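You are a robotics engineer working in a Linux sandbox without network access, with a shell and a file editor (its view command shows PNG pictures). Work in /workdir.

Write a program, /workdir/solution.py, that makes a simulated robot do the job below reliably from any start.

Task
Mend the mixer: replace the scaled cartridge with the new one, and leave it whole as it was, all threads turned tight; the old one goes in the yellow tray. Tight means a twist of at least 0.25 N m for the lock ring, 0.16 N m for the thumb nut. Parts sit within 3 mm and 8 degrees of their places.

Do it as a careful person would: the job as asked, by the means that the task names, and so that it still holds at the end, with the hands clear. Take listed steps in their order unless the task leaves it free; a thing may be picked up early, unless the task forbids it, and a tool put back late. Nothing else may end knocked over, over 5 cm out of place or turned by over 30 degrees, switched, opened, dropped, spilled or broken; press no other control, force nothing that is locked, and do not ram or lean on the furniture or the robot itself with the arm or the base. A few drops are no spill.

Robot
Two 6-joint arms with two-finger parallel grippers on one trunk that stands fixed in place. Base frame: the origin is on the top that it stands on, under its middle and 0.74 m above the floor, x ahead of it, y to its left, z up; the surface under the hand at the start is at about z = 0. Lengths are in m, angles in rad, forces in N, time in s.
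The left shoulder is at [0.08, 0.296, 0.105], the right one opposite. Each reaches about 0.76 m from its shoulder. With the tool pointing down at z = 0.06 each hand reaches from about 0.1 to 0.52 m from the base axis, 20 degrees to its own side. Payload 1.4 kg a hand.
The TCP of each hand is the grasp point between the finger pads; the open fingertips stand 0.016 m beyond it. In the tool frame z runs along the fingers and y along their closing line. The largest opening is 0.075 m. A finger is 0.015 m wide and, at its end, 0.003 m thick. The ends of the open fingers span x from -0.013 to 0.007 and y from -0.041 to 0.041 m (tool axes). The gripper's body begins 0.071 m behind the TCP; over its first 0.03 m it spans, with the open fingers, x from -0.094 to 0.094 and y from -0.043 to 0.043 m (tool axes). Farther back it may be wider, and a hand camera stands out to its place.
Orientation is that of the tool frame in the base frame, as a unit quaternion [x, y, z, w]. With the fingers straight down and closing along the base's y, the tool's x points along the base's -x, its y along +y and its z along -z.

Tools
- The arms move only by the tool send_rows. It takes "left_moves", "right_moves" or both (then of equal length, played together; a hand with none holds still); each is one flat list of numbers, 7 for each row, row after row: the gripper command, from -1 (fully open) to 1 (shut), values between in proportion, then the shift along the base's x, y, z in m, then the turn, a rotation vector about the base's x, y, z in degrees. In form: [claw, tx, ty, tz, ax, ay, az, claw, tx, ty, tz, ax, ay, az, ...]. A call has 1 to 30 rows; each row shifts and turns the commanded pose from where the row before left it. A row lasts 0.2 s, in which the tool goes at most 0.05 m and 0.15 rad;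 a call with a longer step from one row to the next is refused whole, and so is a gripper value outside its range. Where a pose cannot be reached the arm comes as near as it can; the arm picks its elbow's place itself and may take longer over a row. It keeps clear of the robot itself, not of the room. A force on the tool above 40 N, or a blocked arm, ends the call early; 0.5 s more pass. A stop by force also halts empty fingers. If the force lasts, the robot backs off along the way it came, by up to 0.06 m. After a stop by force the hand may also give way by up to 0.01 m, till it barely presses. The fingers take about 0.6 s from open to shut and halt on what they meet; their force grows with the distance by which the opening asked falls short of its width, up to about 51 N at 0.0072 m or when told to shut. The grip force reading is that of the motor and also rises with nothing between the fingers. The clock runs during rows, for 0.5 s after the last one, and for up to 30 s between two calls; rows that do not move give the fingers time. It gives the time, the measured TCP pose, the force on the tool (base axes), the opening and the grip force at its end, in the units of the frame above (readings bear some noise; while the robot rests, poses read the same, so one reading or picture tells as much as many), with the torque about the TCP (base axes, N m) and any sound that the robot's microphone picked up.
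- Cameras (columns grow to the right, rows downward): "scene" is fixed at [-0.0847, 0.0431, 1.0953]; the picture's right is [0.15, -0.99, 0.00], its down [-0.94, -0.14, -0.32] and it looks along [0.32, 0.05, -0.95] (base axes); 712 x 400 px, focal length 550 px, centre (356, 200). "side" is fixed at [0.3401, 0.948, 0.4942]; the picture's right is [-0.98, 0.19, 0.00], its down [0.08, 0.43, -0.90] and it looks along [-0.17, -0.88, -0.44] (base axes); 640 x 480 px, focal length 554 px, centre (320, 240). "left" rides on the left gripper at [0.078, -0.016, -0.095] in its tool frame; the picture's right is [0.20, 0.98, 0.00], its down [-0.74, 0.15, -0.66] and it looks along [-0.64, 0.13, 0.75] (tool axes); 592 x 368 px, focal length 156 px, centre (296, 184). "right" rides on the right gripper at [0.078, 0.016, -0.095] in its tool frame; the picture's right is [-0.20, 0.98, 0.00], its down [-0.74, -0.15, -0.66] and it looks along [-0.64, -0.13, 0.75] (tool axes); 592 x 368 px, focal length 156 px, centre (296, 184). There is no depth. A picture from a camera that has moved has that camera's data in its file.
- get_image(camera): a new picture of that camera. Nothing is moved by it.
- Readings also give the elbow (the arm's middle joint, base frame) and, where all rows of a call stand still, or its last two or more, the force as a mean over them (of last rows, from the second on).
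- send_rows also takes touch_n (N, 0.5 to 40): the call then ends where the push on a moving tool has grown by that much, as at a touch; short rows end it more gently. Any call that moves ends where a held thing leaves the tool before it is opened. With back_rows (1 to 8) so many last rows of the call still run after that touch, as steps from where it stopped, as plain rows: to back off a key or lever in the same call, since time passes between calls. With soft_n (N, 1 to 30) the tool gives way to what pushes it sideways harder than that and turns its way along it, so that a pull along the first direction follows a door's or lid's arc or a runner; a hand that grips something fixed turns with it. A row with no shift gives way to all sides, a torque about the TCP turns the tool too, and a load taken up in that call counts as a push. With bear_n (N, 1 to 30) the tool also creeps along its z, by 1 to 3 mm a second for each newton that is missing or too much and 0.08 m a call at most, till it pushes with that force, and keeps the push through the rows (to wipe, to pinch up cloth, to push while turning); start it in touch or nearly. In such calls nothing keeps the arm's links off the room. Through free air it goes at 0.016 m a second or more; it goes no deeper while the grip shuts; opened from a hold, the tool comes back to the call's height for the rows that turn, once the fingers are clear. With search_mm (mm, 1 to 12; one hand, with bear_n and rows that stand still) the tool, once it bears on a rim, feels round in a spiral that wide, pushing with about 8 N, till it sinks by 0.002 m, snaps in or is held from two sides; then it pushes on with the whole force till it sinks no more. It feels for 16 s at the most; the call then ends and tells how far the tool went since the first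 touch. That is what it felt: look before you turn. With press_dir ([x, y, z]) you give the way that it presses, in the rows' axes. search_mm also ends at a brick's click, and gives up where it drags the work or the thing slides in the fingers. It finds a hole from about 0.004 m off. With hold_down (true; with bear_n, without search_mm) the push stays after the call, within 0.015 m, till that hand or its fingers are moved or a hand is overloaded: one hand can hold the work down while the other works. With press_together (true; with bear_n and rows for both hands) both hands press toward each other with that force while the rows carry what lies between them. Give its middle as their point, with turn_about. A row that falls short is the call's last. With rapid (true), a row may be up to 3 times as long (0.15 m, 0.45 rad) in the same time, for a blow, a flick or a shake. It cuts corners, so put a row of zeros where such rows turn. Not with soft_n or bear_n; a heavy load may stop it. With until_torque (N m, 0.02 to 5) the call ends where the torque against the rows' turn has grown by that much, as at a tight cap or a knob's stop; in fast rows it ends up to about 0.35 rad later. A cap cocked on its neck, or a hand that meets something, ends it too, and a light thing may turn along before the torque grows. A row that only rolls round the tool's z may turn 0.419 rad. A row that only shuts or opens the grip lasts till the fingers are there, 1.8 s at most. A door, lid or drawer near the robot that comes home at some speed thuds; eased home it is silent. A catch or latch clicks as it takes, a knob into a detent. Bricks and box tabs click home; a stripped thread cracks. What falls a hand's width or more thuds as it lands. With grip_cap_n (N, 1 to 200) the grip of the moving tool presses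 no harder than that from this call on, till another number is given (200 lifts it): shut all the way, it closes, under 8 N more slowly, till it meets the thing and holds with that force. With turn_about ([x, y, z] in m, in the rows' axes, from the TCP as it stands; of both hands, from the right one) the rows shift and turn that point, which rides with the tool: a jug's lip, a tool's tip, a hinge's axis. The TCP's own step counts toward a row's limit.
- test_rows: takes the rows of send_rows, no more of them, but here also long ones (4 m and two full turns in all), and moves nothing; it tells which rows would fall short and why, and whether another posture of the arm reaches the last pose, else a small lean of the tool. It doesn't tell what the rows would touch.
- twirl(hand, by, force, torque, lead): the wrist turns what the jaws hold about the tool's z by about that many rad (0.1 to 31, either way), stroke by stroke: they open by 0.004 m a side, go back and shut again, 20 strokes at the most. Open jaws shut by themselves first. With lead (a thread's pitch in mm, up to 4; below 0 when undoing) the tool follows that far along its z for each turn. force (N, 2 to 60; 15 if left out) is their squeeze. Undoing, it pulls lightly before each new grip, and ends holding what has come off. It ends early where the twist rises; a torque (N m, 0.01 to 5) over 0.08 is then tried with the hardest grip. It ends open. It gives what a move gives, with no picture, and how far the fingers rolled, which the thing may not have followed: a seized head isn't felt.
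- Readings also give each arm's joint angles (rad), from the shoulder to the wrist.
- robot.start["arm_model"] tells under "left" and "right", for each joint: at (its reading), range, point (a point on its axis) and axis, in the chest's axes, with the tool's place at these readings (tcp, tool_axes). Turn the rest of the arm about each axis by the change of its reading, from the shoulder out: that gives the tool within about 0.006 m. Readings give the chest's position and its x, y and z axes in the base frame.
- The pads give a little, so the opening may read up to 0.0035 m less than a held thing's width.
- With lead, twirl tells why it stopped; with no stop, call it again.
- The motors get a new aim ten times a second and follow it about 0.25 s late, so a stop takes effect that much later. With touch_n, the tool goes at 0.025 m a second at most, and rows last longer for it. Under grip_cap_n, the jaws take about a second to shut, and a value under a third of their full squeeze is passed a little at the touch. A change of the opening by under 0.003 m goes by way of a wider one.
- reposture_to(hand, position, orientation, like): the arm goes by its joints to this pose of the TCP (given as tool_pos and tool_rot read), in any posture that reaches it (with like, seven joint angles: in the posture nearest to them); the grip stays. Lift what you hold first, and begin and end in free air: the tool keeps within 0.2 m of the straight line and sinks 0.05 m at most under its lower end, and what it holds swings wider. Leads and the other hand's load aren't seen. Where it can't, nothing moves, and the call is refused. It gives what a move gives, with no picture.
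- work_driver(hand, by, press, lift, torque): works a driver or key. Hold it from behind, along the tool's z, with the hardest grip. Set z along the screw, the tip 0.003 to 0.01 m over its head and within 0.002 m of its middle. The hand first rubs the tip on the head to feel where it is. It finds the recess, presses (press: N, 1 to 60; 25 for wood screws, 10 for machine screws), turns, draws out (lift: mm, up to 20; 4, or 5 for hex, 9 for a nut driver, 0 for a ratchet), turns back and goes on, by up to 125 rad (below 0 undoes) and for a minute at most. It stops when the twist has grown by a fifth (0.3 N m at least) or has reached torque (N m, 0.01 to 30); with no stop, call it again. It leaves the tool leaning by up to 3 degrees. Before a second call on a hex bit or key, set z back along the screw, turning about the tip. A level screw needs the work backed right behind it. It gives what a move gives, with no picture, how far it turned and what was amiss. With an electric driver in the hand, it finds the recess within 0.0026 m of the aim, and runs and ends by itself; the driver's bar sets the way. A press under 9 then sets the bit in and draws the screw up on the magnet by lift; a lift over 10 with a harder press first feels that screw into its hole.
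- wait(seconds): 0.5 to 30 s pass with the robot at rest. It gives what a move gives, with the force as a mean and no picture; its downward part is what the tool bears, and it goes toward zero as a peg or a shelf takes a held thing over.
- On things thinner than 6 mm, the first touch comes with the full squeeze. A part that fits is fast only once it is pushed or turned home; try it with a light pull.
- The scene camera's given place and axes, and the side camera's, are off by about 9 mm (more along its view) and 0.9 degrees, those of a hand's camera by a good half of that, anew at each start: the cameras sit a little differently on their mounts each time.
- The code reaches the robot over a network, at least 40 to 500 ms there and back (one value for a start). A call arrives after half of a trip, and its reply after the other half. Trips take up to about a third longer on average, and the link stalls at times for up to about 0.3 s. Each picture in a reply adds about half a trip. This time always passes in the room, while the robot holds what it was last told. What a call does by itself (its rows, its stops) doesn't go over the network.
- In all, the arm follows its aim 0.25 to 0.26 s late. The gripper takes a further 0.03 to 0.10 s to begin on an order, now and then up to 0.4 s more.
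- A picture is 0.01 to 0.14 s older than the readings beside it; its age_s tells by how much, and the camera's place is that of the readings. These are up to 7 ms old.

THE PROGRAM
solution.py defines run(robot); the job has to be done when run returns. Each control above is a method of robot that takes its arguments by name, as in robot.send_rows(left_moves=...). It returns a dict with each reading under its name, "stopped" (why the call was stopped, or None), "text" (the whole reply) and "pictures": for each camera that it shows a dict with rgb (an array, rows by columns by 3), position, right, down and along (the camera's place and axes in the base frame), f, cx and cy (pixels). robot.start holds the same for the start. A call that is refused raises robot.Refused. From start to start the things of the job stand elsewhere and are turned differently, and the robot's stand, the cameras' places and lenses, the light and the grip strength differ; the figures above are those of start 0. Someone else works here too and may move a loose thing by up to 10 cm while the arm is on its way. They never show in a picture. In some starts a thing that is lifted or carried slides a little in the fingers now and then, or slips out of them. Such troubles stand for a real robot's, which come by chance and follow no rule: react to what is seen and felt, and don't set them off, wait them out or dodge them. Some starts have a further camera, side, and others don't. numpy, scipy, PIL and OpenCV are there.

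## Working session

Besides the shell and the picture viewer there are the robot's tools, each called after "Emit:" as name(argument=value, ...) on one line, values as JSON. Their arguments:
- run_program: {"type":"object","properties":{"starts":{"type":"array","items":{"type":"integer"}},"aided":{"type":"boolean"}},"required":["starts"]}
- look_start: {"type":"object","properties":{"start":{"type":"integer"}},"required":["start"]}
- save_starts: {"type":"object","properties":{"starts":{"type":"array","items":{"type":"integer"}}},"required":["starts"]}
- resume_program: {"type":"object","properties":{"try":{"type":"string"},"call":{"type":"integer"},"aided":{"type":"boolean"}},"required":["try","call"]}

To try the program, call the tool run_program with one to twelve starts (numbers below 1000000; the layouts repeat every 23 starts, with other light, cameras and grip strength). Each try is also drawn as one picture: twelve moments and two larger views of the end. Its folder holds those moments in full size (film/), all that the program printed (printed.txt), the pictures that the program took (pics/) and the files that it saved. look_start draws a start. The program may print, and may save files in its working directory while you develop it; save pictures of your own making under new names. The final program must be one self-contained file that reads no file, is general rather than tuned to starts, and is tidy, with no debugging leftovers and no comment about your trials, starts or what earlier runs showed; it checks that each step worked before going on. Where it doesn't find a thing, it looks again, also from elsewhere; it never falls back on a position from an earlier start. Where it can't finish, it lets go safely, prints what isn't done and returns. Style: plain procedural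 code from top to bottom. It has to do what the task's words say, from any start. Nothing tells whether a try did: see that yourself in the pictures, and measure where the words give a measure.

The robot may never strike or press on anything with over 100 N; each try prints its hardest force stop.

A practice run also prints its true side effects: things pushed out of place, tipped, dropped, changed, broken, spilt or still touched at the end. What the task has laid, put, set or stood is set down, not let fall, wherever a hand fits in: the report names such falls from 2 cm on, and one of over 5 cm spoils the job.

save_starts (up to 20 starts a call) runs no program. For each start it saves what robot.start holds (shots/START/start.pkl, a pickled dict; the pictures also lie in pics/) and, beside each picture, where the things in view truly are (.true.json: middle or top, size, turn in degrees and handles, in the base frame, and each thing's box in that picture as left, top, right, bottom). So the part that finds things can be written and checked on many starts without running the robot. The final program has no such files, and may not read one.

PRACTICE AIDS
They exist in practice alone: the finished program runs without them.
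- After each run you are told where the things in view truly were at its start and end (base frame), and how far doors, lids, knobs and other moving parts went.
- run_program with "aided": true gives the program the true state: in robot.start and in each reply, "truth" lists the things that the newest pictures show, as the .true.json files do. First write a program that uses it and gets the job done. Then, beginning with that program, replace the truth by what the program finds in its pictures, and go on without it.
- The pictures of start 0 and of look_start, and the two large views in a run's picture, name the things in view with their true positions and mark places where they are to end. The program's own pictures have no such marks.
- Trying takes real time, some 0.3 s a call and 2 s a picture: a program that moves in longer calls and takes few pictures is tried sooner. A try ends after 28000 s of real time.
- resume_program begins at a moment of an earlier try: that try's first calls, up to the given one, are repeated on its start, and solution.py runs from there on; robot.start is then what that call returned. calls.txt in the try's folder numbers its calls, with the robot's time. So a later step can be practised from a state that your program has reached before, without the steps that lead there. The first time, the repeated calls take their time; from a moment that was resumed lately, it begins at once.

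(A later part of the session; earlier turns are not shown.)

```bash
cd /workdir && cat src/4_job.py
```

```text
# ---------------------------------------------------------------- holding parts

# Where parts are kept, and where they are gripped anew, as distances and azimuths from the arm's foot.
STORE = list(product(np.arange(.33, .455, .01), deg(np.arange(68, 101, 2))))
BENCH = list(product(np.arange(.25, .295, .01), deg(np.arange(76, 97, 2))))


def close_on(part, squeeze=FULL_GRIP, wider=.003):
    grip(0, squeeze)
    return -.003 < opening() - part.form.width < wider


def hold(part, position, axes):
    """Note that the fingers have a part that has this pose."""
    p, r = hand()
    if not part.form.keyed:
        axes = spin(heading(r))
    now.held = SimpleNamespace(part=part, width=opening(), position=r.T @ (position - p) * [1, 0, 1],
                               axes=r.T @ axes, turn=wrap(heading(r) - heading(axes)))
    part.place, now.missed, now.decoys = None, [], []


def holding(position, axes):
    """The pose of the hand that gives the held part this pose."""
    r = axes @ now.held.axes.T
    return position - r @ now.held.position, r


def held_pose():
    p, r = hand()
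    return p + r @ now.held.position, r @ now.held.axes


def let_go(gap):
    now.held = None
    relax()
    grip(gap)
    rise()


def set_down(position, axes, move=travel):
    """Lower the held part until it stands, and leave it there."""
    part, (p, r) = now.held.part, holding(position, axes)
    move(p + UP * .014, r)
    if not press_down(p, r):
        raise Stuck(f"there is nothing to set the {part.name} on")
    position, axes = held_pose()
    part.place = position, axes if part.form.keyed else np.eye(3)
    let_go(part.form.gap)


def park(area=STORE, yaw=0):
    """Set the held part on a free spot, turned as nearly as can be by `yaw` from the line to the arm."""
    form = now.held.part.form
    yaw = (np.clip(wrap(yaw + now.held.turn), -deg(100), deg(100)) if form.keyed else 0) - now.held.turn
    spot = free_spot(np.vstack(form.solid) @ spin(yaw).T, area)
    set_down(*resting(form, spot, azimuth_of(spot) + yaw))


def feel_table(fit, position, axes):
    """Touch the table beside a part. That tells its height, which pictures confuse with its distance."""
    if press_down(position, axes):
        relax()
        p, r = hand()
        height = (np.vstack(fingers(opening())) @ r.T + p)[:, 2].min() - .0015
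        gain = fit.covariance[2] / (fit.covariance[2, 2] + .0004 ** 2)
        fit.x, fit.covariance = fit.x + gain * (height - fit.x[2]), fit.covariance - np.outer(gain, fit.covariance[2])


def take(part, fit):
    """Bring the open fingers around a part, watching it, and lift it. Gives the grip, or None."""
    form, (yaw, lean, gap) = part.form, choose_grip(part)

    def pose(height=0):
        position, axes = resting(form, fit.x[:3], fit.x[3])
        return position + axes @ form.grip + UP * height, axes @ tool_axes(yaw, lean)

    if gap < opening() - .004:
        grip(gap)
    swivel(*pose(top(form.solid) + .015 - form.grip[2]))
    fit = track(fit, look_at(part)) or fit
    go(*pose(.003), .008)
    if top(form.solid) < .06:
        feel_table(fit, *pose())
    nudge(*pose(), 3)
    between_fingers = track(fit, look_at(part))
    adopt(part, between_fingers or fit)
    part.unsure |= not between_fingers
    if not close_on(part):
        now.missed.append(pose()[1])
        now.decoys += [pose()[0]] * (len(now.missed) % 3 == 0)
        return let_go(gap)
    hold(part, *part.place)
    rise()
    return yaw, lean


def fetch(part):
    """Take an upright part from the table. If it is ill seen or gripped there, it goes by way of the bench."""
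    for _ in range(5):
        fit = inspect(part, part.forms[:1])
        chosen = fit and take(part, fit)
        if chosen and awkwardness(part, *chosen) < UNFIT and not part.unsure:
            return
        if chosen:
            park(BENCH if chosen[1] < deg(30) else STORE, -azimuth_of(mixer()[0]) * (part is NEW))
    raise Mishap(f"the {part.name} cannot be picked up")


# ---------------------------------------------------------------- standing up what has fallen over

ACROSS = deg(-72)                    # from the line to the arm: the heading at which the wrist can swing farthest
SWING = deg([-38, 52])               # the leans between which the hand keeps off the table


def tumble(part):
    """Set the held part down and turn it upright, by a quarter turn with each new grip."""
    form = part.form
    spot = free_spot(np.outer(np.linspace(-.08, .13, 12), spin(ACROSS)[:, 0]), BENCH)
    yaw = azimuth_of(spot) + ACROSS
    first, last = (tool_axes(yaw, lean) for lean in (SWING if abs(now.held.turn) < 1 else SWING[::-1]))
    axes = spin(yaw - now.held.turn)
    p, r = holding(at_height(spot - axes @ form.grip, 0), axes)
    travel(p + UP * .014, r)
    press_down(p, r)
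    now.held, part.place = None, held_pose()
    lift = UP * np.linalg.norm(np.vstack(form.solid) - form.grip, axis=1).max()
    for _ in range(round(form.tilt / deg(90))):
        relax()
        pivot = hand()[0] - hand()[1] @ PAD
        grip(form.width + .009)
        go(pivot + first @ PAD + UP * .005, first)
        nudge(pivot + first @ PAD, first, 2)
        if not close_on(part):
            break
        go(pivot + first @ PAD + lift, first, .01)
        go(pivot + last @ PAD + lift, last)
        press_down(pivot + last @ PAD, last)
    let_go(form.gap)


def lay_flat(part):
    """Set down the handle, held on its edge, so far over that it settles on its underside."""
    spot = free_spot(lathe((.03, 0), (.07, 0)), STORE)
    set_down(spot + UP * .008, spin(azimuth_of(spot)) @ turn([0, -deg(55), 0]) @ spin(deg(90) * part.form.edge))


def stand_up(part):
    """Find a part that may have fallen over or onto the plate, and leave it upright on the table."""
    for _ in range(6):
        fit = inspect(part, part.forms)
        if fit and not part.form.tilt and not floor_of(part):
            return
        if not fit or not take(part, fit):
            continue
        if part.form.tilt:
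            (lay_flat if part.form.edge else tumble)(part)
        else:
            park()
    raise Mishap(f"the {part.name} cannot be stood up")


# ---------------------------------------------------------------- working on the mixer

def centre(pose, tries=3):
    """Bring the hand to the pose that pose() gives, correcting by looks at the plate."""
    for _ in range(tries):
        locate()
        if apart(hand()[0], pose()[0]) < .0007 and abs(hand()[0][2] - pose()[0][2]) < .0015:
            return
        nudge(*pose())


def in_mixer(height, yaw=0):
    base, axes = mixer()
    return base + UP * height, axes @ spin(yaw)


def rest_height(part):
    """The height of a part in the mixer before it is screwed down."""
    return part.seat + (part.thread.length if part.thread else 0)


def handle_turn():
    found, blueness = bearing([(look(), in_mixer(HANDLE.seat - .003)[0])], (DOTS[0] + DOTS[0].mean(0)) / 2)
    return wrap(found - heading(mixer()[1])) if blueness > .04 else 0


def grip_in_place(part, lean=LEAN, loose=False):
    """Grip a part on the mixer; a loose one may sit higher or askew. False if it is not there."""
    def seat():
        position, axes = in_mixer(rest_height(part), yaw)
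        return position, axes @ turn([0, -DROOP * (part is HANDLE), 0])

    def pose(height):
        position, axes = seat()
        return position + axes @ part.form.grip + UP * height, axes @ tool_axes(roll, lean)

    yaw, roll = 0, 0 if part is HANDLE else azimuth_of(mixer()[0]) - heading(mixer()[1])
    grip(FULL_OPENING if loose else part.form.gap)
    travel(*pose(.03))
    locate()
    if part is HANDLE:
        yaw = np.clip(handle_turn(), -1, 1)
        go(*pose(.03))
    go(*pose(0), .008)
    centre(lambda: pose(0), 2)
    if close_on(part, wider=.02 if loose else .003):
        hold(part, *seat())
    return bool(now.held)


def lift_off():
    p, r = hand()
    go(p + UP * .02, r, .004)
    rise()


def comes_off():
    """Pull lightly at what the fingers have; if it stays, ease back."""
    (p, r), width = hand(), opening()
    go(p + UP * .011, r, .006)
    if hand()[0][2] > p[2] + .005 and opening() > width - .003:
        return True
    if opening() > width - .003:
        go(p, r, .006)
    return False


def regrip(part, height, yaw, squeeze):
    """Open, turn the wrist back and grip a threaded part anew. Gives the point to turn about."""
    def point():
        return in_mixer(height)[0] + part.form.grip

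    for _ in range(2):
        follow([part.form.gap] + arc(point(), heading(hand()[1]), yaw))
        centre(lambda: (point(), tool_axes(yaw)), 1)
        if close_on(part, squeeze):
            return point()
    part.place = mixer()
    now.fitted.remove(part)
    raise Mishap(f"the {part.name} is not on its thread")


def unscrew(part):
    thread, middle = part.thread, azimuth_of(mixer()[0])
    first, last = middle - thread.swing, middle + thread.swing
    grip(part.form.gap)
    travel(in_mixer(part.seat + .02)[0] + part.form.grip, tool_axes(middle))
    locate()
    go(in_mixer(part.seat)[0] + part.form.grip, tool_axes(middle), .008)
    for turned in np.arange(0, 2 * thread.angle, 2 * thread.swing):
        height = part.seat + thread.length * min(turned / thread.angle, 1)
        follow(arc(regrip(part, height, first, FULL_GRIP), first, last))
        lift = in_mixer(height)[0] - hand()[0]
        if turned > thread.angle / 2 and comes_off():
            return hold(part, hand()[0] + lift, np.eye(3))
    raise Stuck(f"the {part.name} does not come off")


def take_off(part, lean=LEAN):
    if part.thread:
        unscrew(part)
    elif not grip_in_place(part, lean):
        raise Mishap(f"the {part.name} is not between the fingers")
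    now.fitted.remove(part)
    lift_off()


def finds_slot():
    """Turn the cartridge to and fro under a light push until its lug drops into the slot or is felt in it."""
    position, axes = held_pose()
    for yaw in deg([4, -4, 8, -8, 13, -13, 20, -20]):
        p, r = holding(position - UP * .007, spin(yaw) @ axes)
        go(p, r)
        if held_pose()[0][2] < position[2] - .002:
            return press_down(p, r, p[2] - .012)
        if abs(twist()) > .42:
            return go(*holding(position, axes))
    return False


def takes_thread(part):
    """Give the held part its first turn, and try it with a light pull."""
    held, now.held = now.held, None
    first = heading(hand()[1])
    follow(arc(hand()[0] - UP * .002, first, first - 2 * part.thread.swing))
    relax()
    loose = comes_off()
    now.held = held
    check_hold()
    return not loose


def is_seated(part):
    """Whether the held part, which has come to a stop, is in its place; it is helped over the last bit."""
    def excess():
        return held_pose()[0][2] - rest_height(part)

    if part is NEW and .002 < excess() < .014 and not finds_slot():
        return False
    if excess() < .008:
        press_down(*hand(), hand()[0][2] - .015, .014 if part is DOME else .009)
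    relax()
    if part.thread:
        return excess() < .008 and takes_thread(part)
    return excess() < .0045


def lower_into_place(part):
    """Lower the held part onto its seat, trying a little to each side if it stops short."""
    yaw = 0 if part.form.keyed else azimuth_of(mixer()[0]) - heading(mixer()[1])
    yaw += part.thread.swing if part.thread else 0

    def pose(height):
        position, axes = holding(*in_mixer(height, yaw))
        return position + spin(heading(axes)) @ [*shift, 0], axes

    shift, above = (0, 0), TRAVEL_HEIGHT - part.form.grip[2]
    travel(*pose(above))
    centre(lambda: pose(above - .012), 2)
    for shift in .0016 * np.array([(0, 0), (-1, 0), (1, 0), (0, -1), (0, 0), (0, 1), (-2, 0), (2, 0)]):
        go(*pose(part.entry), .006)
        centre(lambda: pose(part.entry))
        press_down(*pose(part.seat), pose(part.seat - .012)[0][2])
        if is_seated(part):
            return
        p, r = hand()
        go(at_height(p, max(p[2], pose(part.entry)[0][2]) + .006), r, .005)
    raise Mishap(f"the {part.name} does not go into its place")


def screw_down(part):
    """Turn a part down with a light grip that slips when it is snug, then tighten it with a hard one."""
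    thread, middle = part.thread, azimuth_of(mixer()[0])
    first, last = middle + thread.swing, middle - thread.swing
    yaw, turned, idle = last, 2 * thread.swing, []
    while len(idle) < 6 or twist() < np.median(idle) + thread.snug:
        if turned > 1.6 * thread.angle:
            raise Stuck(f"the {part.name} does not come tight")
        if yaw < last + .01:
            yaw = first
            point = regrip(part, part.seat + thread.length * max(1 - turned / thread.angle, 0), yaw, thread.clutch)
        step = min(yaw - last, deg(40))
        follow(arc(point - UP * .001, yaw, yaw - step))
        yaw, turned = yaw - step, turned + step
        idle.append(twist())
    for share in (1, .9, .8):
        relax()
        point = regrip(part, part.seat, middle + deg(25), FULL_GRIP)
        for yaw in np.arange(middle + deg(23), last, -deg(2)):
            follow(through([(point, tool_axes(yaw))]))
            if twist() > np.median(idle) + share * thread.tight:
                return
    raise Stuck(f"the {part.name} does not come tight")


def snap_home():
    """Press on the dome's top if it has not yet snapped on."""
    point, axes = in_mixer(DOME.seat + top(DOME_SHAPE))[0], tool_axes(azimuth_of(mixer()[0]))
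    if "snap" not in now.heard:
        grip(.028)
        travel(point + UP * .012, axes)
        press_down(point, axes, point[2] - .006, .016)
        relax()
        if "snap" not in now.heard and hand()[0][2] > point[2] + .003:
            raise Mishap("the cover dome does not snap on")


# ---------------------------------------------------------------- the job

def remove(part):
    if part in now.fitted:
        take_off(part)
    else:
        fetch(part)
    park()


def discard(part):
    """Take the old cartridge out and stand it in the tray."""
    find_tray()
    now.tray_lean = lean_for_tray()
    if part in now.fitted:
        take_off(part, now.tray_lean)
    else:
        fetch(part)
    for _ in range(4):
        before = now.tray[0]
        axes = spin(azimuth_of(before) - now.held.turn)
        travel(*holding(before + UP * .04, axes))
        if not see_tray():
            find_tray()
        elif apart(now.tray[0], before) < .03:
            return set_down((before + now.tray[0]) / 2 + UP * .004, axes, go)
    raise Mishap("the yellow tray is not where it was seen")


def put_on(part):
    fetch(part)
    now.heard = ""
    lower_into_place(part)
    now.held = None
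    if part is DOME:
        let_go(part.form.gap)
        snap_home()
    now.fitted.append(part)
    if part.thread:
        screw_down(part)
    let_go(part.form.gap)


def straighten(part):
    """Turn the handle back over the spout if tightening the nut has dragged it along."""
    for _ in range(3):
        travel(in_mixer(TRAVEL_HEIGHT)[0] + mixer()[1] @ at_height(part.form.grip, 0), tool_axes(heading(mixer()[1])))
        locate()
        if abs(handle_turn()) < deg(4.5):
            return
        if grip_in_place(part):
            go(*holding(held_pose()[0], spin(heading(mixer()[1]) - heading(held_pose()[1])) @ held_pose()[1]))
        let_go(part.form.gap)
    raise Stuck("the handle does not stay over the spout")


def recover(part):
    """After a mishap, leave the part upright on the table, unless it is still in its place."""
    if not now.held:
        at_mixer = apart(hand()[0], mixer()[0]) < .06
        let_go(FULL_OPENING)
        if part in now.fitted:
            return
        if at_mixer and not part.form.tilt and not floor_of(part):
            part.place = at_height(hand()[0], 0), np.eye(3)
            if not grip_in_place(part, loose=True):
                let_go(FULL_OPENING)
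    if now.held:
        lift_off()
        park()
    stand_up(part)


def persist(step, part):
    """Do a step, and again after mishaps. False if they do not end."""
    for _ in range(5):
        try:
            if part.astray:
                recover(part)
            part.astray = False
            step(part)
            return True
        except Mishap as mishap:
            print(f"Mishap: {mishap}.")
            part.astray = True
    return False


def plan():
    """The steps that strip the mixer, gather up stray parts while there is most room around it, and rebuild it."""
    loose = now.fitted[::-1] + [part for part in PARTS if part.astray]
    return ([(discard if part is OLD else remove, part) for part in loose]
            + [(put_on, part) for part in PARTS if part is not OLD] + [(straighten, HANDLE)])


def get_ready(robot):
    vars(now).update(robot=robot, estimate=ESTIMATE_START.copy(), covariance=np.diag(ESTIMATE_SPREAD ** 2),
                     mount=np.zeros(6), claw=-1., squeeze=FULL_GRIP, held=None, heard="", tray=None, tray_lean=LEAN,
                     missed=[], decoys=[], fitted=[OLD, RING, COLLAR, DOME, HANDLE, NUT])
    for part in PARTS:
        part.form, part.place, part.unsure, part.astray = part.forms[0], None, False, False
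    read_model(robot.start)
    note_reading(robot.start)
    now.aim = now.q


def look_around():
    p, r = hand()
    go(at_height(p, .2), tool_axes(heading(r), deg(20)), .012)
    relax()
    reposture("right", [.2, -.44, .22], tool_axes(deg(-45), deg(20)))
    for azimuth in deg([70, 90, 50]):
        travel(*station(azimuth))
        if calibrate_camera():
            break
    find_mixer()
    find_tray()
    find(NEW, NEW.forms[:1])


def withdraw():
    """Put down whatever is still held, and move the open hand clear."""
    with suppress(Stuck, now.robot.Refused):
        if now.held:
            park()
    with suppress(Stuck, now.robot.Refused):
        if now.held:
            now.held = None
            press_down(*hand())
        let_go(FULL_OPENING)
        travel(*station(deg(70)))


def run(robot):
    get_ready(robot)
    steps, put_off = plan(), []
    try:
        look_around()
        while steps:
            step, part = steps[0]
            if persist(step, part):
                steps.pop(0)
                continue
            if part in now.fitted + put_off:
                raise Stuck(f"too many mishaps with the {part.name}")
            if now.held:
                park()
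            put_off.append(part)
            steps = steps[1:] + steps[:1] if part is OLD else plan()
    except (Stuck, robot.Refused) as trouble:
        print(f"Stopped: {trouble}.")
    withdraw()
    undone = ", ".join(f"{step.__name__.replace('_', ' ')} the {part.name}" for step, part in steps)
    print(f"Not done: {undone}." if steps else "The mixer is mended.")
```

```bash
cd /workdir && cat src/1_arm.py
```

```text
"""Replace the cartridge of a mixer tap, using the left arm and its camera.

The arm is soft and its readings are off, so its errors are estimated from the outline of the
mixer's base plate, its aim leads it by the joints' friction, and every contact is made by pressing
gently until the hand stops sinking. Lengths are in m, angles in rad.
"""
from contextlib import suppress
from itertools import product
from types import SimpleNamespace

import cv2
import numpy as np
from scipy.ndimage import gaussian_filter1d
from scipy.optimize import least_squares
from scipy.spatial import ConvexHull
from scipy.spatial.transform import Rotation

deg = np.radians
UP = np.array([0., 0., 1.])
JOINTS = [0, 1, 3, 4, 5, 6]          # the entries of a joint reading that are real joints
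FINGERTIP = np.array([0., 0., .014])  # from the TCP; "the hand" always means this point
FULL_OPENING = .075
FULL_GRIP = 200
LEAN = deg(13)                       # the wrist reaches above the mixer only with the tool leaning
STRAIGHTEST = .55                    # the elbow's reading at the longest reach that is used
FRICTION = np.array([.004, .0145, .015, .012, .009, .009])   # how far each joint stops short of its aim
SAG = np.array([0, .0023, .003, .0012, 0, 0])                # and how far it hangs
TRAVEL_HEIGHT = .19
TRAVEL_RADIUS = .26

# What is estimated: offsets of joints 2 to 6, tilt of the arm's foot (2), its height, the mixer's
# x, y and turn, and the play of each joint at the moment of the newest picture.
LASTING = 11
ESTIMATE_START = np.r_[.008, .008, -.04, 0, 0, 0, -.022, -.002, np.zeros(9)]
ESTIMATE_SPREAD = np.r_[.012, .012, .03, .02, .06, .008, .01, .004, .015, .015, .1,
                        .003, .001, .001, .002, .002, .002]

now = SimpleNamespace()              # everything known about the arm and the work


class Stuck(Exception):
    """A step cannot be done."""


class Mishap(Stuck):
    """A step went wrong in a way that allows another try."""


# ---------------------------------------------------------------- geometry

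def turn(vector):
    return Rotation.from_rotvec(vector).as_matrix()


def turn_vector(matrix):
    return Rotation.from_matrix(matrix).as_rotvec()


def spin(yaw):
    return turn(UP * yaw)


def tool_axes(yaw, lean=LEAN):
    """Fingers down, leaning outward along the heading `yaw` and closing across it."""
    return spin(yaw) @ turn([0, -lean, 0]) @ np.diag([-1., 1., -1.])


def heading(axes):
    return np.arctan2(-axes[0, 1], axes[1, 1])


def wrap(angle):
    return (angle + np.pi) % (2 * np.pi) - np.pi


def at_height(point, z):
    return np.array([point[0], point[1], z])


def around_arm(radius, azimuth, z):
    return now.foot + [radius * np.cos(azimuth), radius * np.sin(azimuth), z]


def azimuth_of(point):
    return np.arctan2(point[1] - now.foot[1], point[0] - now.foot[0])


def apart(a, b):
    return np.hypot(a[0] - b[0], a[1] - b[1])


def nearest_rotation(matrix):
    u, _, vt = np.linalg.svd(np.array(matrix, float))
    return u @ vt


# ---------------------------------------------------------------- kinematics

def read_model(start):
    model, chest = start["arm_model"]["left"], np.array(start["chest position"])
    axes = np.array(model["axis"])[JOINTS]
    now.joint_axes = axes / np.linalg.norm(axes, axis=1, keepdims=True)
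    now.joint_points = np.array(model["point"])[JOINTS] + chest
    now.home = np.array(model["at"])[JOINTS]
    now.home_pose = np.array(model["tcp"]) + chest, nearest_rotation(model["tool_axes"]).T
    now.limits = np.array(model["range"])[JOINTS].T
    now.foot = at_height(now.joint_points[0], 0)


def forward(q):
    """Position, axes and Jacobian of the TCP as the robot itself reckons them."""
    rotation, shift, axes, points = np.eye(3), np.zeros(3), [], []
    for axis, point, step in zip(now.joint_axes, now.joint_points,
                                 turn(now.joint_axes * (q - now.home)[:, None])):
        axes.append(rotation @ axis)
        points.append(rotation @ point + shift)
        rotation = rotation @ step
        shift = points[-1] - rotation @ point
    tcp = rotation @ now.home_pose[0] + shift
    jacobian = np.hstack([np.cross(axes, tcp - np.array(points)), axes]).T
    return tcp, rotation @ now.home_pose[1], jacobian


def inverse(position, axes, q):
    q = np.array(q, float)
    for _ in range(60):
        p, r, jacobian = forward(q)
        error = np.r_[position - p, turn_vector(axes @ r.T)]
        if np.abs(error).max() < 1e-6:
            break
        step = np.linalg.solve(jacobian.T @ jacobian + 1e-6 * np.eye(6), jacobian.T @ error)
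        q += step * min(1, .4 / np.abs(step).max())
    q[5] = wrap(q[5])
    return q


def arm_errors(estimate):
    return np.r_[0, estimate[:5]] + estimate[LASTING:], turn([estimate[5], estimate[6], 0]), UP * estimate[7]


def hand(q=None, estimate=None):
    """Where the fingertips truly are, and the tool's axes."""
    offsets, tilt, rise = arm_errors(now.estimate if estimate is None else estimate)
    p, r, _ = forward((now.q if q is None else q) + offsets)
    return tilt @ (p + r @ FINGERTIP - now.foot) + now.foot + rise, tilt @ r


def within_limits(q, margin=.006):
    return np.clip(q, now.limits[0] + margin, now.limits[1] - margin)


def joints_for(position, axes, q=None):
    """Joint readings that put the hand there. Where the arm cannot, the tool leans outward more."""
    if q is None:
        q = now.home + np.r_[azimuth_of(now.home_pose[0]) - azimuth_of(position), np.zeros(5)]
    offsets, tilt, rise = arm_errors(now.estimate)
    position, axes, q = tilt.T @ (position - now.foot - rise) + now.foot, tilt.T @ axes, q + offsets
    across = spin(azimuth_of(position))[:, 1]
    for _ in range(25):
        found = inverse(position - axes @ FINGERTIP, axes, q)
        if found[2] < STRAIGHTEST or np.linalg.norm(forward(found)[0] + axes @ FINGERTIP - position) > 1e-4:
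            more = .04
        else:
            q, more = found, .55 * (found[3] - offsets[3] - (now.limits[1, 3] - .05))
        if more < 5e-5:
            break
        axes = turn(-more * across) @ axes
    if more > .02 or np.any(q != within_limits(q, -.3)):
        raise Mishap(f"the arm cannot reach {np.round(position, 2)}")
    return q - offsets


def through(poses, q=None):
    path = [now.q if q is None else q]
    for position, axes in poses:
        path.append(joints_for(position, axes, path[-1]))
    return path[1:]


def descent(position, axes, height, step):
    """The path from a height straight down to a pose."""
    above = at_height(position, max(height, position[2]))
    points = np.linspace(above, position, int(np.ceil((above[2] - position[2]) / step)) + 1)
    return through(((point, axes) for point in points), joints_for(above, axes))


def reachable(position, axes):
    """Whether the hand can take a pose, and come down to it smoothly."""
    try:
        q = joints_for(position, axes)
        return (np.all(q == within_limits(q, .02)) and np.linalg.norm(turn_vector(hand(q)[1] @ axes.T)) < deg(1)
                and np.abs(np.diff(descent(position, axes, TRAVEL_HEIGHT + .01, .02) + [q], axis=0)).max() < .3)
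    except Mishap:
        return False


# ---------------------------------------------------------------- motion

def note_reading(reply):
    now.reading = reply
    now.q = inverse(np.array(reply["left_tool_pos"]), Rotation.from_quat(reply["left_tool_rot"]).as_matrix(),
                    np.array(reply["left_joint angles"])[JOINTS])


def opening():
    return now.reading["left_gripper_width"]


def twist():
    return now.reading["left_ft_torque"][2]


def reposture(side, position, axes, **options):
    note_reading(now.robot.reposture_to(hand=side, position=[float(v) for v in position],
                                        orientation=Rotation.from_matrix(axes).as_quat().tolist(), **options))


def check_hold():
    """Notice from the opening that the held part has slipped out, or that a cartridge hangs by its spindle."""
    if now.held and opening() < now.held.width - .004:
        part, (p, r) = now.held.part, hand()
        if opening() > .002 and part in (OLD, NEW) and not part.form.tilt:
            now.held.width = opening()
            now.held.position -= r.T @ UP * (top(part.form.solid) - part.form.grip[2])
            raise Mishap(f"the {part.name} slid in the fingers")
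        now.held, part.place = None, (at_height(p, 0), spin(heading(r)))
        raise Mishap(f"the {part.name} slipped out of the fingers")


def send(rows, **options):
    """Play rows. True if all of them were played."""
    for first in range(0, len(rows), 30):
        note_reading(now.robot.send_rows(left_moves=np.ravel(rows[first:first + 30]).tolist(),
                                         grip_cap_n=now.squeeze, **options))
        now.heard += now.reading["text"]
        if now.reading["stopped"] or "out of reach" in now.reading["text"]:
            now.aim = now.q
            return False
    return True


def leading(goal, start, lead):
    """How far the aim has to lead each joint that is to move. The shoulder's load grows with the reach."""
    load = np.r_[1, apart(forward(goal)[0], now.foot) / .3, 1, 1, 1, 1]
    return np.where(np.abs(goal - start) > 7e-4, (np.sign(goal - start) * FRICTION - SAG) * load, lead)


def settle(q):
    """Go to joint readings close by. This sets the aim absolutely, whereas rows only shift it."""
    aim = within_limits(q + leading(q, now.q, np.clip(now.aim - now.q, -.7 * FRICTION, .7 * FRICTION)), .03)
    try:
        reposture("left", *forward(aim)[:2], like=np.insert(aim, 2, 0).tolist())
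    except now.robot.Refused:
        follow([q])
        return
    now.aim = now.q if now.reading["stopped"] else aim
    check_hold()


def follow(path):
    """Go through joint readings; a plain number in the path is an opening for the fingers."""
    rows, aim, at = [], now.aim, now.q
    lead = aim - at
    for item in path:
        if np.isscalar(item):
            rows += [[now.claw] + [0] * 6] * bool(rows)
            now.claw = float(np.clip(1 - 2 * item / FULL_OPENING, -1, 1))
            rows.append([now.claw] + [0] * 6)
            continue
        lead, at = leading(item, at, lead), np.where(np.abs(item - at) > 7e-4, item, at)
        goal = within_limits(at + lead)
        (p0, r0, _), (p1, r1, _) = forward(aim), forward(goal)
        shift, rotation = p1 - p0, turn_vector(r1 @ r0.T)
        count = int(max(np.linalg.norm(shift) / .049, np.linalg.norm(rotation) / .149)) + 1
        rows += [[now.claw, *shift / count, *np.degrees(rotation) / count]] * count
        aim = goal
    now.aim = aim
    done = send(rows + [[now.claw] + [0] * 6])
    check_hold()
    return done


def straight(position, axes, step):
    p, r = hand()
    rotation = turn_vector(axes @ r.T)
    count = int(max(np.linalg.norm(position - p) / step, np.linalg.norm(rotation) / .1)) + 1
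    return through((p + (position - p) * t, turn(rotation * t) @ r) for t in np.arange(1, count + 1) / count)


def arc(position, first, last):
    """The hand's path for turning about the upright through `position` between two headings."""
    count = int(abs(last - first) / .125) + 1
    return through((position, tool_axes(yaw)) for yaw in np.linspace(first, last, count + 1)[1:])


def sweep(first, last):
    """An even path between two joint readings."""
    count = int(np.linalg.norm(last - first) / .125) + 1
    return list(np.linspace(first, last, count + 1)[1:])


def go(position, axes, step=.02):
    return follow(straight(position, axes, step))


def nudge(position, axes, tries=1):
    for _ in range(tries):
        settle(joints_for(position, axes, now.q))
        if np.linalg.norm(hand()[0] - position) < .002:
            break


def grip(width, squeeze=FULL_GRIP):
    now.squeeze = squeeze
    follow([width])


def rise(height=TRAVEL_HEIGHT):
    p, r = hand()
    if p[2] < height - .01 and not go(at_height(p, height), r, .012) and hand()[0][2] < height - .02:
        raise Stuck("the hand is caught")


def travel(position, axes):
    """Go over everything on the table to a pose, coming down to it from above."""
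    now.estimate[LASTING:] = 0
    for _ in range(2):
        rise()
        down = descent(position, axes, TRAVEL_HEIGHT, .025)
        stops = [now.q, down[0]]
        azimuths = azimuth_of(hand()[0]), azimuth_of(position)
        if max(azimuths) > 0 and min(azimuths) < deg(55) and abs(azimuths[1] - azimuths[0]) > deg(25):
            inner = sorted(np.clip(deg([0, 50]), min(azimuths), max(azimuths)), key=lambda a: abs(a - azimuths[0]))
            stops[1:1] = [joints_for(around_arm(TRAVEL_RADIUS, a, TRAVEL_HEIGHT), tool_axes(a)) for a in inner]
        if follow([q for first, last in zip(stops, stops[1:]) for q in sweep(first, last)] + down[1:]):
            return nudge(position, axes)
        relax()
    raise Mishap(f"the arm cannot get to {np.round(position, 2)}")


def swivel(position, axes):
    """Turn the wrist at the present height, the way that it can turn, then sink slowly to a pose."""
    down = descent(position, axes, hand()[0][2], .008)
    follow(sweep(now.q, down[0]) + down)


def press_down(position, axes, lowest=-.02, push=.0065):
    """Sink along the upright through `position` until something stops the hand, which then presses
    with about 1 N for each mm of `push`. False if nothing did above the height `lowest`."""
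    while hand()[0][2] > lowest:
        before = hand()[0][2]
        go(at_height(position, before - push), axes, .005)
        if before - hand()[0][2] < .002:
            return True
    return False


def relax():
    """Stay in place and stop pressing."""
    now.aim = now.q
    settle(now.q)
```

```bash
cd /workdir && cat src/3_find.py; cat dev/x10.py
```

```text
# ---------------------------------------------------------------- finding the mixer

def station(azimuth, radius=TRAVEL_RADIUS):
    """A pose to look at the table from, clear of everything on it."""
    azimuth = np.clip(azimuth, deg(-58), deg(110))
    return around_arm(radius, azimuth, TRAVEL_HEIGHT), tool_axes(azimuth)


def calibrate_camera():
    """Find how the camera sits on the hand from the outlines of the fingers."""
    shots = []
    for width in (.03, FULL_OPENING):
        grip(width)
        shots.append((take_picture(), opening()))
    roots = [box((-.06, .01), (-.07, .07), (-.07, -.047))]
    fit = fit_outline(lambda x: [(view_from(picture, np.zeros(3), np.eye(3), roots, x), fingers(width), "dark")
                                 for picture, width in shots],
                      np.zeros(6), np.diag([.004] * 3 + [.005] * 3) ** 2, (14, 10, 6, 3, 2, 1.5))
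    if fit.share > .5:
        now.mount = fit.x
    return fit.share > .5


def locate(picture=None, reaches=(6, 3, 2, 1.5), share=.4):
    """Improve the estimate of the arm's errors and the mixer's place from the outline of its plate."""
    picture, own = picture or take_picture(), in_hand()

    def scene(x):
        pose = hand(estimate=x)
        return [(view_from(picture, *pose, placed(own, *pose) + on_plate(x)), placed([PLATE], *mixer(x)), "white")]

    covariance = np.diag(ESTIMATE_SPREAD ** 2)
    covariance[:LASTING, :LASTING] = now.covariance[:LASTING, :LASTING]
    fit = fit_outline(scene, np.r_[now.estimate[:LASTING], np.zeros(6)], covariance, reaches)
    good = fit.count > 40 and fit.share > share
    if good:
        now.estimate, now.covariance = fit.x, fit.covariance
    return good


def spot_mixer():
    """Look for the white plate in one picture."""
    view, yaws = look(), deg(np.arange(-40, 41, 5))
    white = colour_map(view, "white", GRID + UP * PLATE_TOP)
    scores = [likeness(white, white, placed([PLATE], np.zeros(3), spin(yaw))) - (distances(now.foot) > .45)
              for yaw in yaws]
    for score, place, which in peaks(scores, 3):
        now.estimate[8:LASTING] = *place[:2], yaws[which]
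        if score > .45 and locate(view, (20, 14, 8, 4, 2, 1.5), .7):
            return True
    return False


def find_mixer():
    for azimuth, radius in ((-28, .2), (-5, .26), (-50, .26), (-15, .17), (25, .22)):
        travel(*station(deg(azimuth), radius))
        if spot_mixer():
            break
    else:
        raise Stuck("the mixer is not to be seen")
    azimuth, seen = azimuth_of(mixer()[0]), 0
    for outward, sideways, roll, lean in ((-.02, 0, 0, 13), (-.04, -.06, 40, 18), (.02, 0, 0, 24),
                                          (-.07, .12, -40, 18), (-.05, 0, 50, 18), (0, 0, -45, 16)):
        travel(mixer()[0] + spin(azimuth) @ [outward, sideways, .2], tool_axes(azimuth + deg(roll), deg(lean)))
        seen += locate(reaches=(10, 6, 3, 2, 1.5))
    if seen < 3:
        raise Stuck("the mixer's plate is not seen well enough")


def bearing(sightings, marks):
    """The turn about its axis at which a part's blue marks fit the pictures, and how they stand out.

    sightings: (view, the part's position)."""
    yaws = deg(np.arange(-180, 180))
    points = marks @ np.swapaxes(turn(UP * yaws[:, None]), 1, 2)
    score = np.zeros(len(yaws))
    for view, position in sightings:
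        pixels = project(view, points + position)
        blue = np.maximum(sample(view.rgb, pixels) @ [0, -1.3, 1], 0).mean(1)
        shown = sample(cover(view, view.hidden, 1), pixels).max(1) == 0
        score += shown * np.maximum(blue - np.maximum(np.roll(blue, 16), np.roll(blue, -16)), 0)
    score = gaussian_filter1d(score, 3, mode="wrap")
    return yaws[score.argmax()], score.max()


# ---------------------------------------------------------------- finding things on the table

def floor_of(part):
    """The height of what a part rests on: the table, or the mixer's plate if it has fallen there."""
    return PLATE_TOP * (part.place[0][2] > .015)


def known_things(but=None, floor=0):
    """The shapes of all that is known to stand on a floor, except for one part."""
    shapes = TRUNK + [piece + now.foot * [1, side, 1] for piece in ARM_BASE for side in (1, -1)] + on_plate()
    shapes += [] if floor else placed([PLATE[::9]], *mixer())
    shapes += placed(TRAY, *now.tray) if now.tray else []
    return sum((placed(part.form.solid, *part.place) for part in PARTS if part.place and part is not but), shapes)


def beyond_table(view):
    """Mask of what a picture shows past the table's edges."""
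    table = coloured(view.rgb, "table") & (view.rgb[..., 1] > .4) & (cover(view, view.hidden, 2) == 0)
    table = cv2.morphologyEx(np.uint8(table), cv2.MORPH_OPEN, disc(2))
    rim = max(cv2.findContours(table, cv2.RETR_EXTERNAL, cv2.CHAIN_APPROX_SIMPLE)[0], key=cv2.contourArea)
    within = cv2.fillConvexPoly(np.zeros_like(table), cv2.convexHull(rim), 1)
    return (cv2.erode(within, disc(2)) | cover(view, MID_TABLE)) == 0


def bare_plate(view):
    """Mask of the plate where nothing lies on it. Every part is warmer or much bluer in tint."""
    plate = placed([PLATE], *mixer())
    shown = view.rgb[cover(view, plate) > cover(view, view.hidden + on_plate())]
    red, blue, _ = hues(view.rgb / (np.median(shown, 0) if len(shown) else 1))
    return (cover(view, plate, 3) > 0) & (red - blue < .07) & (blue < .2)


def look_at(part):
    view = look(on_plate())
    return repainted(view, bare_plate(view)) if floor_of(part) else view


def barred_cells(view, points, known, ignored):
    """Where no part is to be sought: on large or half-seen things, out of reach, and where a search has failed."""
    unknown = sample(cover(view, known, 2) | ignored, project(view, points)) == 0
    strange = cv2.morphologyEx(np.uint8(unknown & (colour_map(view, "any", points) > .25)), cv2.MORPH_OPEN, disc(2))
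    blobs = cv2.connectedComponents(strange)[1]
    barred = np.isin(blobs, blobs[cv2.erode(strange, disc(20)) > 0]) | (distances(now.foot) > .62)
    return np.any([barred] + [distances(spot) < .03 for spot in now.decoys], 0)


def search(part, forms, view, floor):
    """Look for a part in one picture, best near its last known place. Gives the best fit, or None."""
    ignored, known = bare_plate(view) if floor else beyond_table(view), known_things(part, floor)
    view, body = repainted(view, ignored), part.forms[0].solid[:1]
    points = GRID + UP * (floor + .8 * top(body))
    barred, view = barred_cells(view, points, known, ignored), blinkered(view, known)
    if floor:
        barred |= relief(placed([PLATE], *mixer())) < 0
    own = cv2.morphologyEx(np.float32((colour_map(view, part.mark, points) > .6) & ~barred), cv2.MORPH_CLOSE, disc(8))
    doubt = distances(part.place[0]) / 4 if part.place else np.zeros(own.shape)
    scores = likeness(own, colour_map(view, "any", points), body) - doubt
    fits = [recognise(part, forms, [view], place + UP * floor) for score, place, _ in peaks([scores], 3) if score > .1]
    fits = [fit for fit in fits if fit.score > .65]
    return max(fits, key=lambda fit: fit.score - doubt[cells(fit.x[:3])], default=None)


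def track(fit, view):
    """Improve x, y, z, turn and apparent size of an upright part from its outline. None if that is not there."""
    def scene(x):
        position, axes = resting(fit.form, x[:3], x[3])
        return [(view, placed(shape, position, axes * (1 + x[4])), colour) for shape, colour in fit.form.faces]

    if not fit.form.faces:
        return fit
    drift = np.diag([.001, .001, .0004, .005 * fit.form.oblong, .003]) ** 2
    better = fit_outline(scene, fit.x, fit.covariance + drift, (6, 4, 2.5, 1.5))
    better.form = fit.form
    return better if better.share > .2 and better.count > 7 else None


def adopt(part, fit):
    part.form, part.place = fit.form, resting(fit.form, fit.x[:3], fit.x[3])


def plate_views(*sides):
    """Poses that show the plate on the left (1) or right (-1) of the mixer's body, clear of the body."""
    base, axes = mixer()
    return [(base + axes @ [x, side * y, TRAVEL_HEIGHT], axes @ tool_axes(-side * deg(yaw)))
            for side in sides for x, y, yaw in ((-.03, .05, 0), (0, .08, 10), (.03, 0, 45))]


def find(part, forms):
    """Look for a part from where it should be in view, then around the mixer, then from all around."""
    first = azimuth_of(part.place[0]) if part.place else deg(-55)
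    around = sorted(deg([-55, -20, 20, 60, 100]), key=lambda azimuth: abs(azimuth - first))
    poses = [station(first, .25), station(first + .4, .17), station(first - .4, .17)] + plate_views(1, -1)
    for pose in poses + [station(azimuth, radius) for azimuth, radius in product(around, (.15, .28))]:
        travel(*pose)
        view = look()
        fit = search(part, forms, view, 0) or search(part, forms, view, PLATE_TOP)
        if fit:
            return adopt(part, fit)
    now.decoys = []
    raise Mishap(f"the {part.name} is not to be seen")


def close_views(part, forms):
    """Up to three poses of the hand over a part, which see it from different sides."""
    position, axes = part.place
    if floor_of(part):
        return plate_views(1 if position[1] > mixer()[0][1] else -1)
    yaw, lean, _ = choose_grip(part)
    middle, lean = position + axes @ part.form.grip, np.clip(lean, LEAN, deg(29))
    yaw = azimuth_of(middle) + np.clip(wrap(heading(axes) + yaw - azimuth_of(middle)), -deg(45), deg(45))
    turns = [tool_axes(yaw + side, lean) for side in deg([0, -60, 60])]
    heights, point = surroundings(part, .012), at_height(middle, max(top(form.solid) for form in forms) + .022)
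    while point[2] < TRAVEL_HEIGHT - .02 and not all(clear(point, r, opening(), heights) for r in turns):
        point[2] += .02
    turns = [r for r in turns if clear(point, r, opening(), heights) and reachable(point, r)]
    return [(point, r) for r in turns or [tool_axes(azimuth_of(middle), max(lean, deg(21)))]]


def inspect(part, forms):
    """Find a part and look at it closely. Gives the fit of the best of these forms, or None if it has gone."""
    grip(max(form.gap for form in forms))
    find(part, forms)
    near = at_height(middle_of(placed(part.form.solid, *part.place)), floor_of(part))
    views, part.unsure = [], False
    now.decoys.append(near)
    for pose in close_views(part, forms):
        (swivel if views else travel)(*pose)
        views.append(look_at(part))
    fit = recognise(part, forms, [blinkered(view, known_things(part, near[2])) for view in views], near)
    if fit.score < .6:
        return None
    now.decoys.pop()
    for view in views:
        fit = track(fit, view) or fit
    if fit.form is NEW.forms[0]:
        sightings = [(blinkered(view, placed(NECK + SPINDLE, fit.x[:3], np.eye(3))), (track(fit, view) or fit).x[:3])
                     for view in views]
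        fit.x[3], blueness = bearing(sightings, box((-.0194, -.0184), (-.0008, .0008), (.035, .035)))
        fit.covariance[3, 3], part.unsure = deg(5) ** 2, blueness < .08
    adopt(part, fit)
    return fit


def see_tray():
    """Look for the tray in one picture, and note its place if it is there."""
    yellow, yaws = colour_map(look(on_plate()), "yellow", GRID + middle_of(TRAY)), deg(np.arange(0, 180, 10))
    scores = [likeness(yellow, yellow, placed(TRAY, np.zeros(3), spin(yaw))) - (distances(now.foot) > .72)
              for yaw in yaws]
    score, place, which = next(peaks(scores, 1))
    if score > .45:
        now.tray = place, spin(yaws[which])
    return score > .45


def find_tray():
    for azimuth in deg([-55, -35, -15, 15, 50]):
        travel(*station(azimuth))
        if see_tray():
            return
    raise Stuck("the yellow tray is not to be seen")


def free_spot(footprint, area):
    """A place in an area with room around some points (their x pointing away from the arm)."""
    for azimuth, least in zip(deg([82, 96, 62, 82]), (.028, .028, .028, -1)):
        travel(*station(azimuth))
        free = cv2.medianBlur(np.uint8(colour_map(look(), "table", GRID) > .6), 5)
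        room = cv2.distanceTransform(free * (relief(known_things()) < 0), cv2.DIST_L2, 5) * CELL
        spots, scores = [around_arm(radius, angle, 0) for radius, angle in area], []
        for spot in spots:
            space = np.minimum(room[cells(footprint @ spin(azimuth_of(spot)).T + spot)], .04)
            scores.append((4 * space.min() + space.mean()) / 5 - .04 * apart(spot, np.mean(spots, 0)))
        if max(scores) > least:
            return spots[np.argmax(scores)]


# ---------------------------------------------------------------- choosing a grip

LEANS = [LEAN, deg(21), deg(29), deg(37)]
UNFIT = 10


def surroundings(part, margin):
    """The height of all that the hand must keep clear of when it goes for a part, grown or shrunk by a margin."""
    resize = cv2.dilate if margin > 0 else cv2.erode
    return resize(relief(known_things(part, floor_of(part))), disc(round(abs(margin) / CELL))) + margin


def clear(position, axes, gap, heights):
    edges = [piece[:8] + (piece[8:] - piece[:8]) * t for piece in fingers(gap) for t in np.linspace(0, 1, 6)]
    body = np.mgrid[-.1:.1:11j, -.06:.06:7j, -.15:-.085:3j].reshape(3, -1).T
    points = np.vstack(edges + [body]) @ axes.T + position
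    return np.all(points[:, 2] > heights[cells(points)])


def lean_for_tray():
    point = now.tray[0] + OLD.forms[0].grip
    return next((lean for lean in LEANS if all(reachable(at_height(point, z), tool_axes(azimuth_of(point), lean))
                                               for z in (point[2], .12))), LEANS[-1])


def awkwardness(part, yaw, lean):
    """How ill a grip, given relative to the part, suits what comes next. UNFIT means that it needs another."""
    if part.form.tilt:
        return 0
    if part is OLD:
        return 0 if lean >= now.tray_lean else UNFIT
    roll = abs(wrap(heading(mixer()[1]) + yaw - azimuth_of(mixer()[0]))) * part.form.keyed
    return roll ** 2 if lean == LEAN and roll < deg(62) else UNFIT


def choose_grip(part):
    """The heading and lean of the hand relative to a part on the table, and the opening of its fingers."""
    form, (position, axes) = part.form, part.place
    point, narrow, costs = position + axes @ form.grip, min(form.width + .013, form.gap), {}
    for cramped, gap, margin in ((0, form.gap, .01), (3, narrow, .004), (14, narrow, 0), (30, narrow, -.006)):
        heights = surroundings(part, margin)
        for yaw, lean in product(deg([0, 180] if form.oblong else np.arange(-180, 180, 10)), LEANS + [0, -LEAN]):
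            r = axes @ tool_axes(yaw, lean)
            if clear(point, r, gap, heights):
                roll = wrap(heading(r) - azimuth_of(point))
                misses = sum(np.linalg.norm(turn_vector(r @ missed.T)) < deg(15) for missed in now.missed)
                costs.setdefault((yaw, lean, gap), roll ** 2 + 2 * abs(lean) + awkwardness(part, yaw, lean)
                                 + cramped + 2 * misses)
    for yaw, lean, gap in sorted(costs, key=costs.get):
        if reachable(point, axes @ tool_axes(yaw, lean)):
            return yaw, lean, gap
    raise Mishap(f"the {part.name} is out of reach")

# ---- experiment: whole job, with drops over the plate in either phase; some starts are blind until the mixer is bare
import random as _random
_X = dict(done=set(), blind=None, count=0)
def _drop(part, phase):
    if (part.name, phase) in _X["done"]: return
    _X["done"].add((part.name, phase))
    rng = _X["rng"]
    if rng.random() > (.6 if part is NUT else .15 if part in (HANDLE, OLD, NEW) else .3) or _X["count"] >= 4: return
    _X["count"] += 1
    R = 0.017 if part is HANDLE else np.linalg.norm(part.form.solid[0][:, :2], axis=1).max()
    while True:
        x, y = rng.uniform(-.035, .04), rng.choice([1, 1, -1]) * rng.uniform(.03, .062)
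        if np.hypot(x, y) > .032 + R and abs(y) > .016 + R: break
    spot = mixer()[0] + mixer()[1] @ [x, y, 0]
    r = hand()[1] if phase else spin(azimuth_of(spot) - heading(hand()[1])) @ hand()[1]
    r = spin(azimuth_of(spot) - heading(hand()[1])) @ hand()[1]
    travel(at_height(spot, TRAVEL_HEIGHT), r)
    heights, z = cv2.dilate(relief(known_things(part, PLATE_TOP)), disc(2)) + .004, TRAVEL_HEIGHT
    while z - part.form.grip[2] > .05 and clear(at_height(spot, z - .01), r, opening() + .012, heights): z -= .01
    go(at_height(spot, z), r)
    _say("FORCED DROP", part.name, _mm((hand()[0] - mixer()[0]) @ mixer()[1]))
    now.held = None
    grip(opening() + .009)
    part.place = at_height(hand()[0], 0), spin(heading(r))
    if _X["may_blind"] and now.fitted and part is not OLD: _X["blind"], _X["may_blind"] = part, False
    raise Mishap(f"{now.robot.n} the {part.name} was dropped" + " (blind)" * (_X["blind"] is part))
_take_off0 = take_off
def take_off(part, *a):
    _take_off0(part, *a); _drop(part, 0)
_lower0 = lower_into_place
def lower_into_place(part):
    _drop(part, 1); _lower0(part)
_find0 = find
def find(part, forms):
    if part is _X["blind"] and now.fitted: raise Mishap("blind")
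    return _find0(part, forms)
_run0 = run
def run(robot):
    _X["rng"] = _random.Random(int(1e6 * sum(robot.start["left_tool_pos"])) + 5)
    _X["may_blind"] = _X["rng"].random() < .3
    _run0(robot)
```

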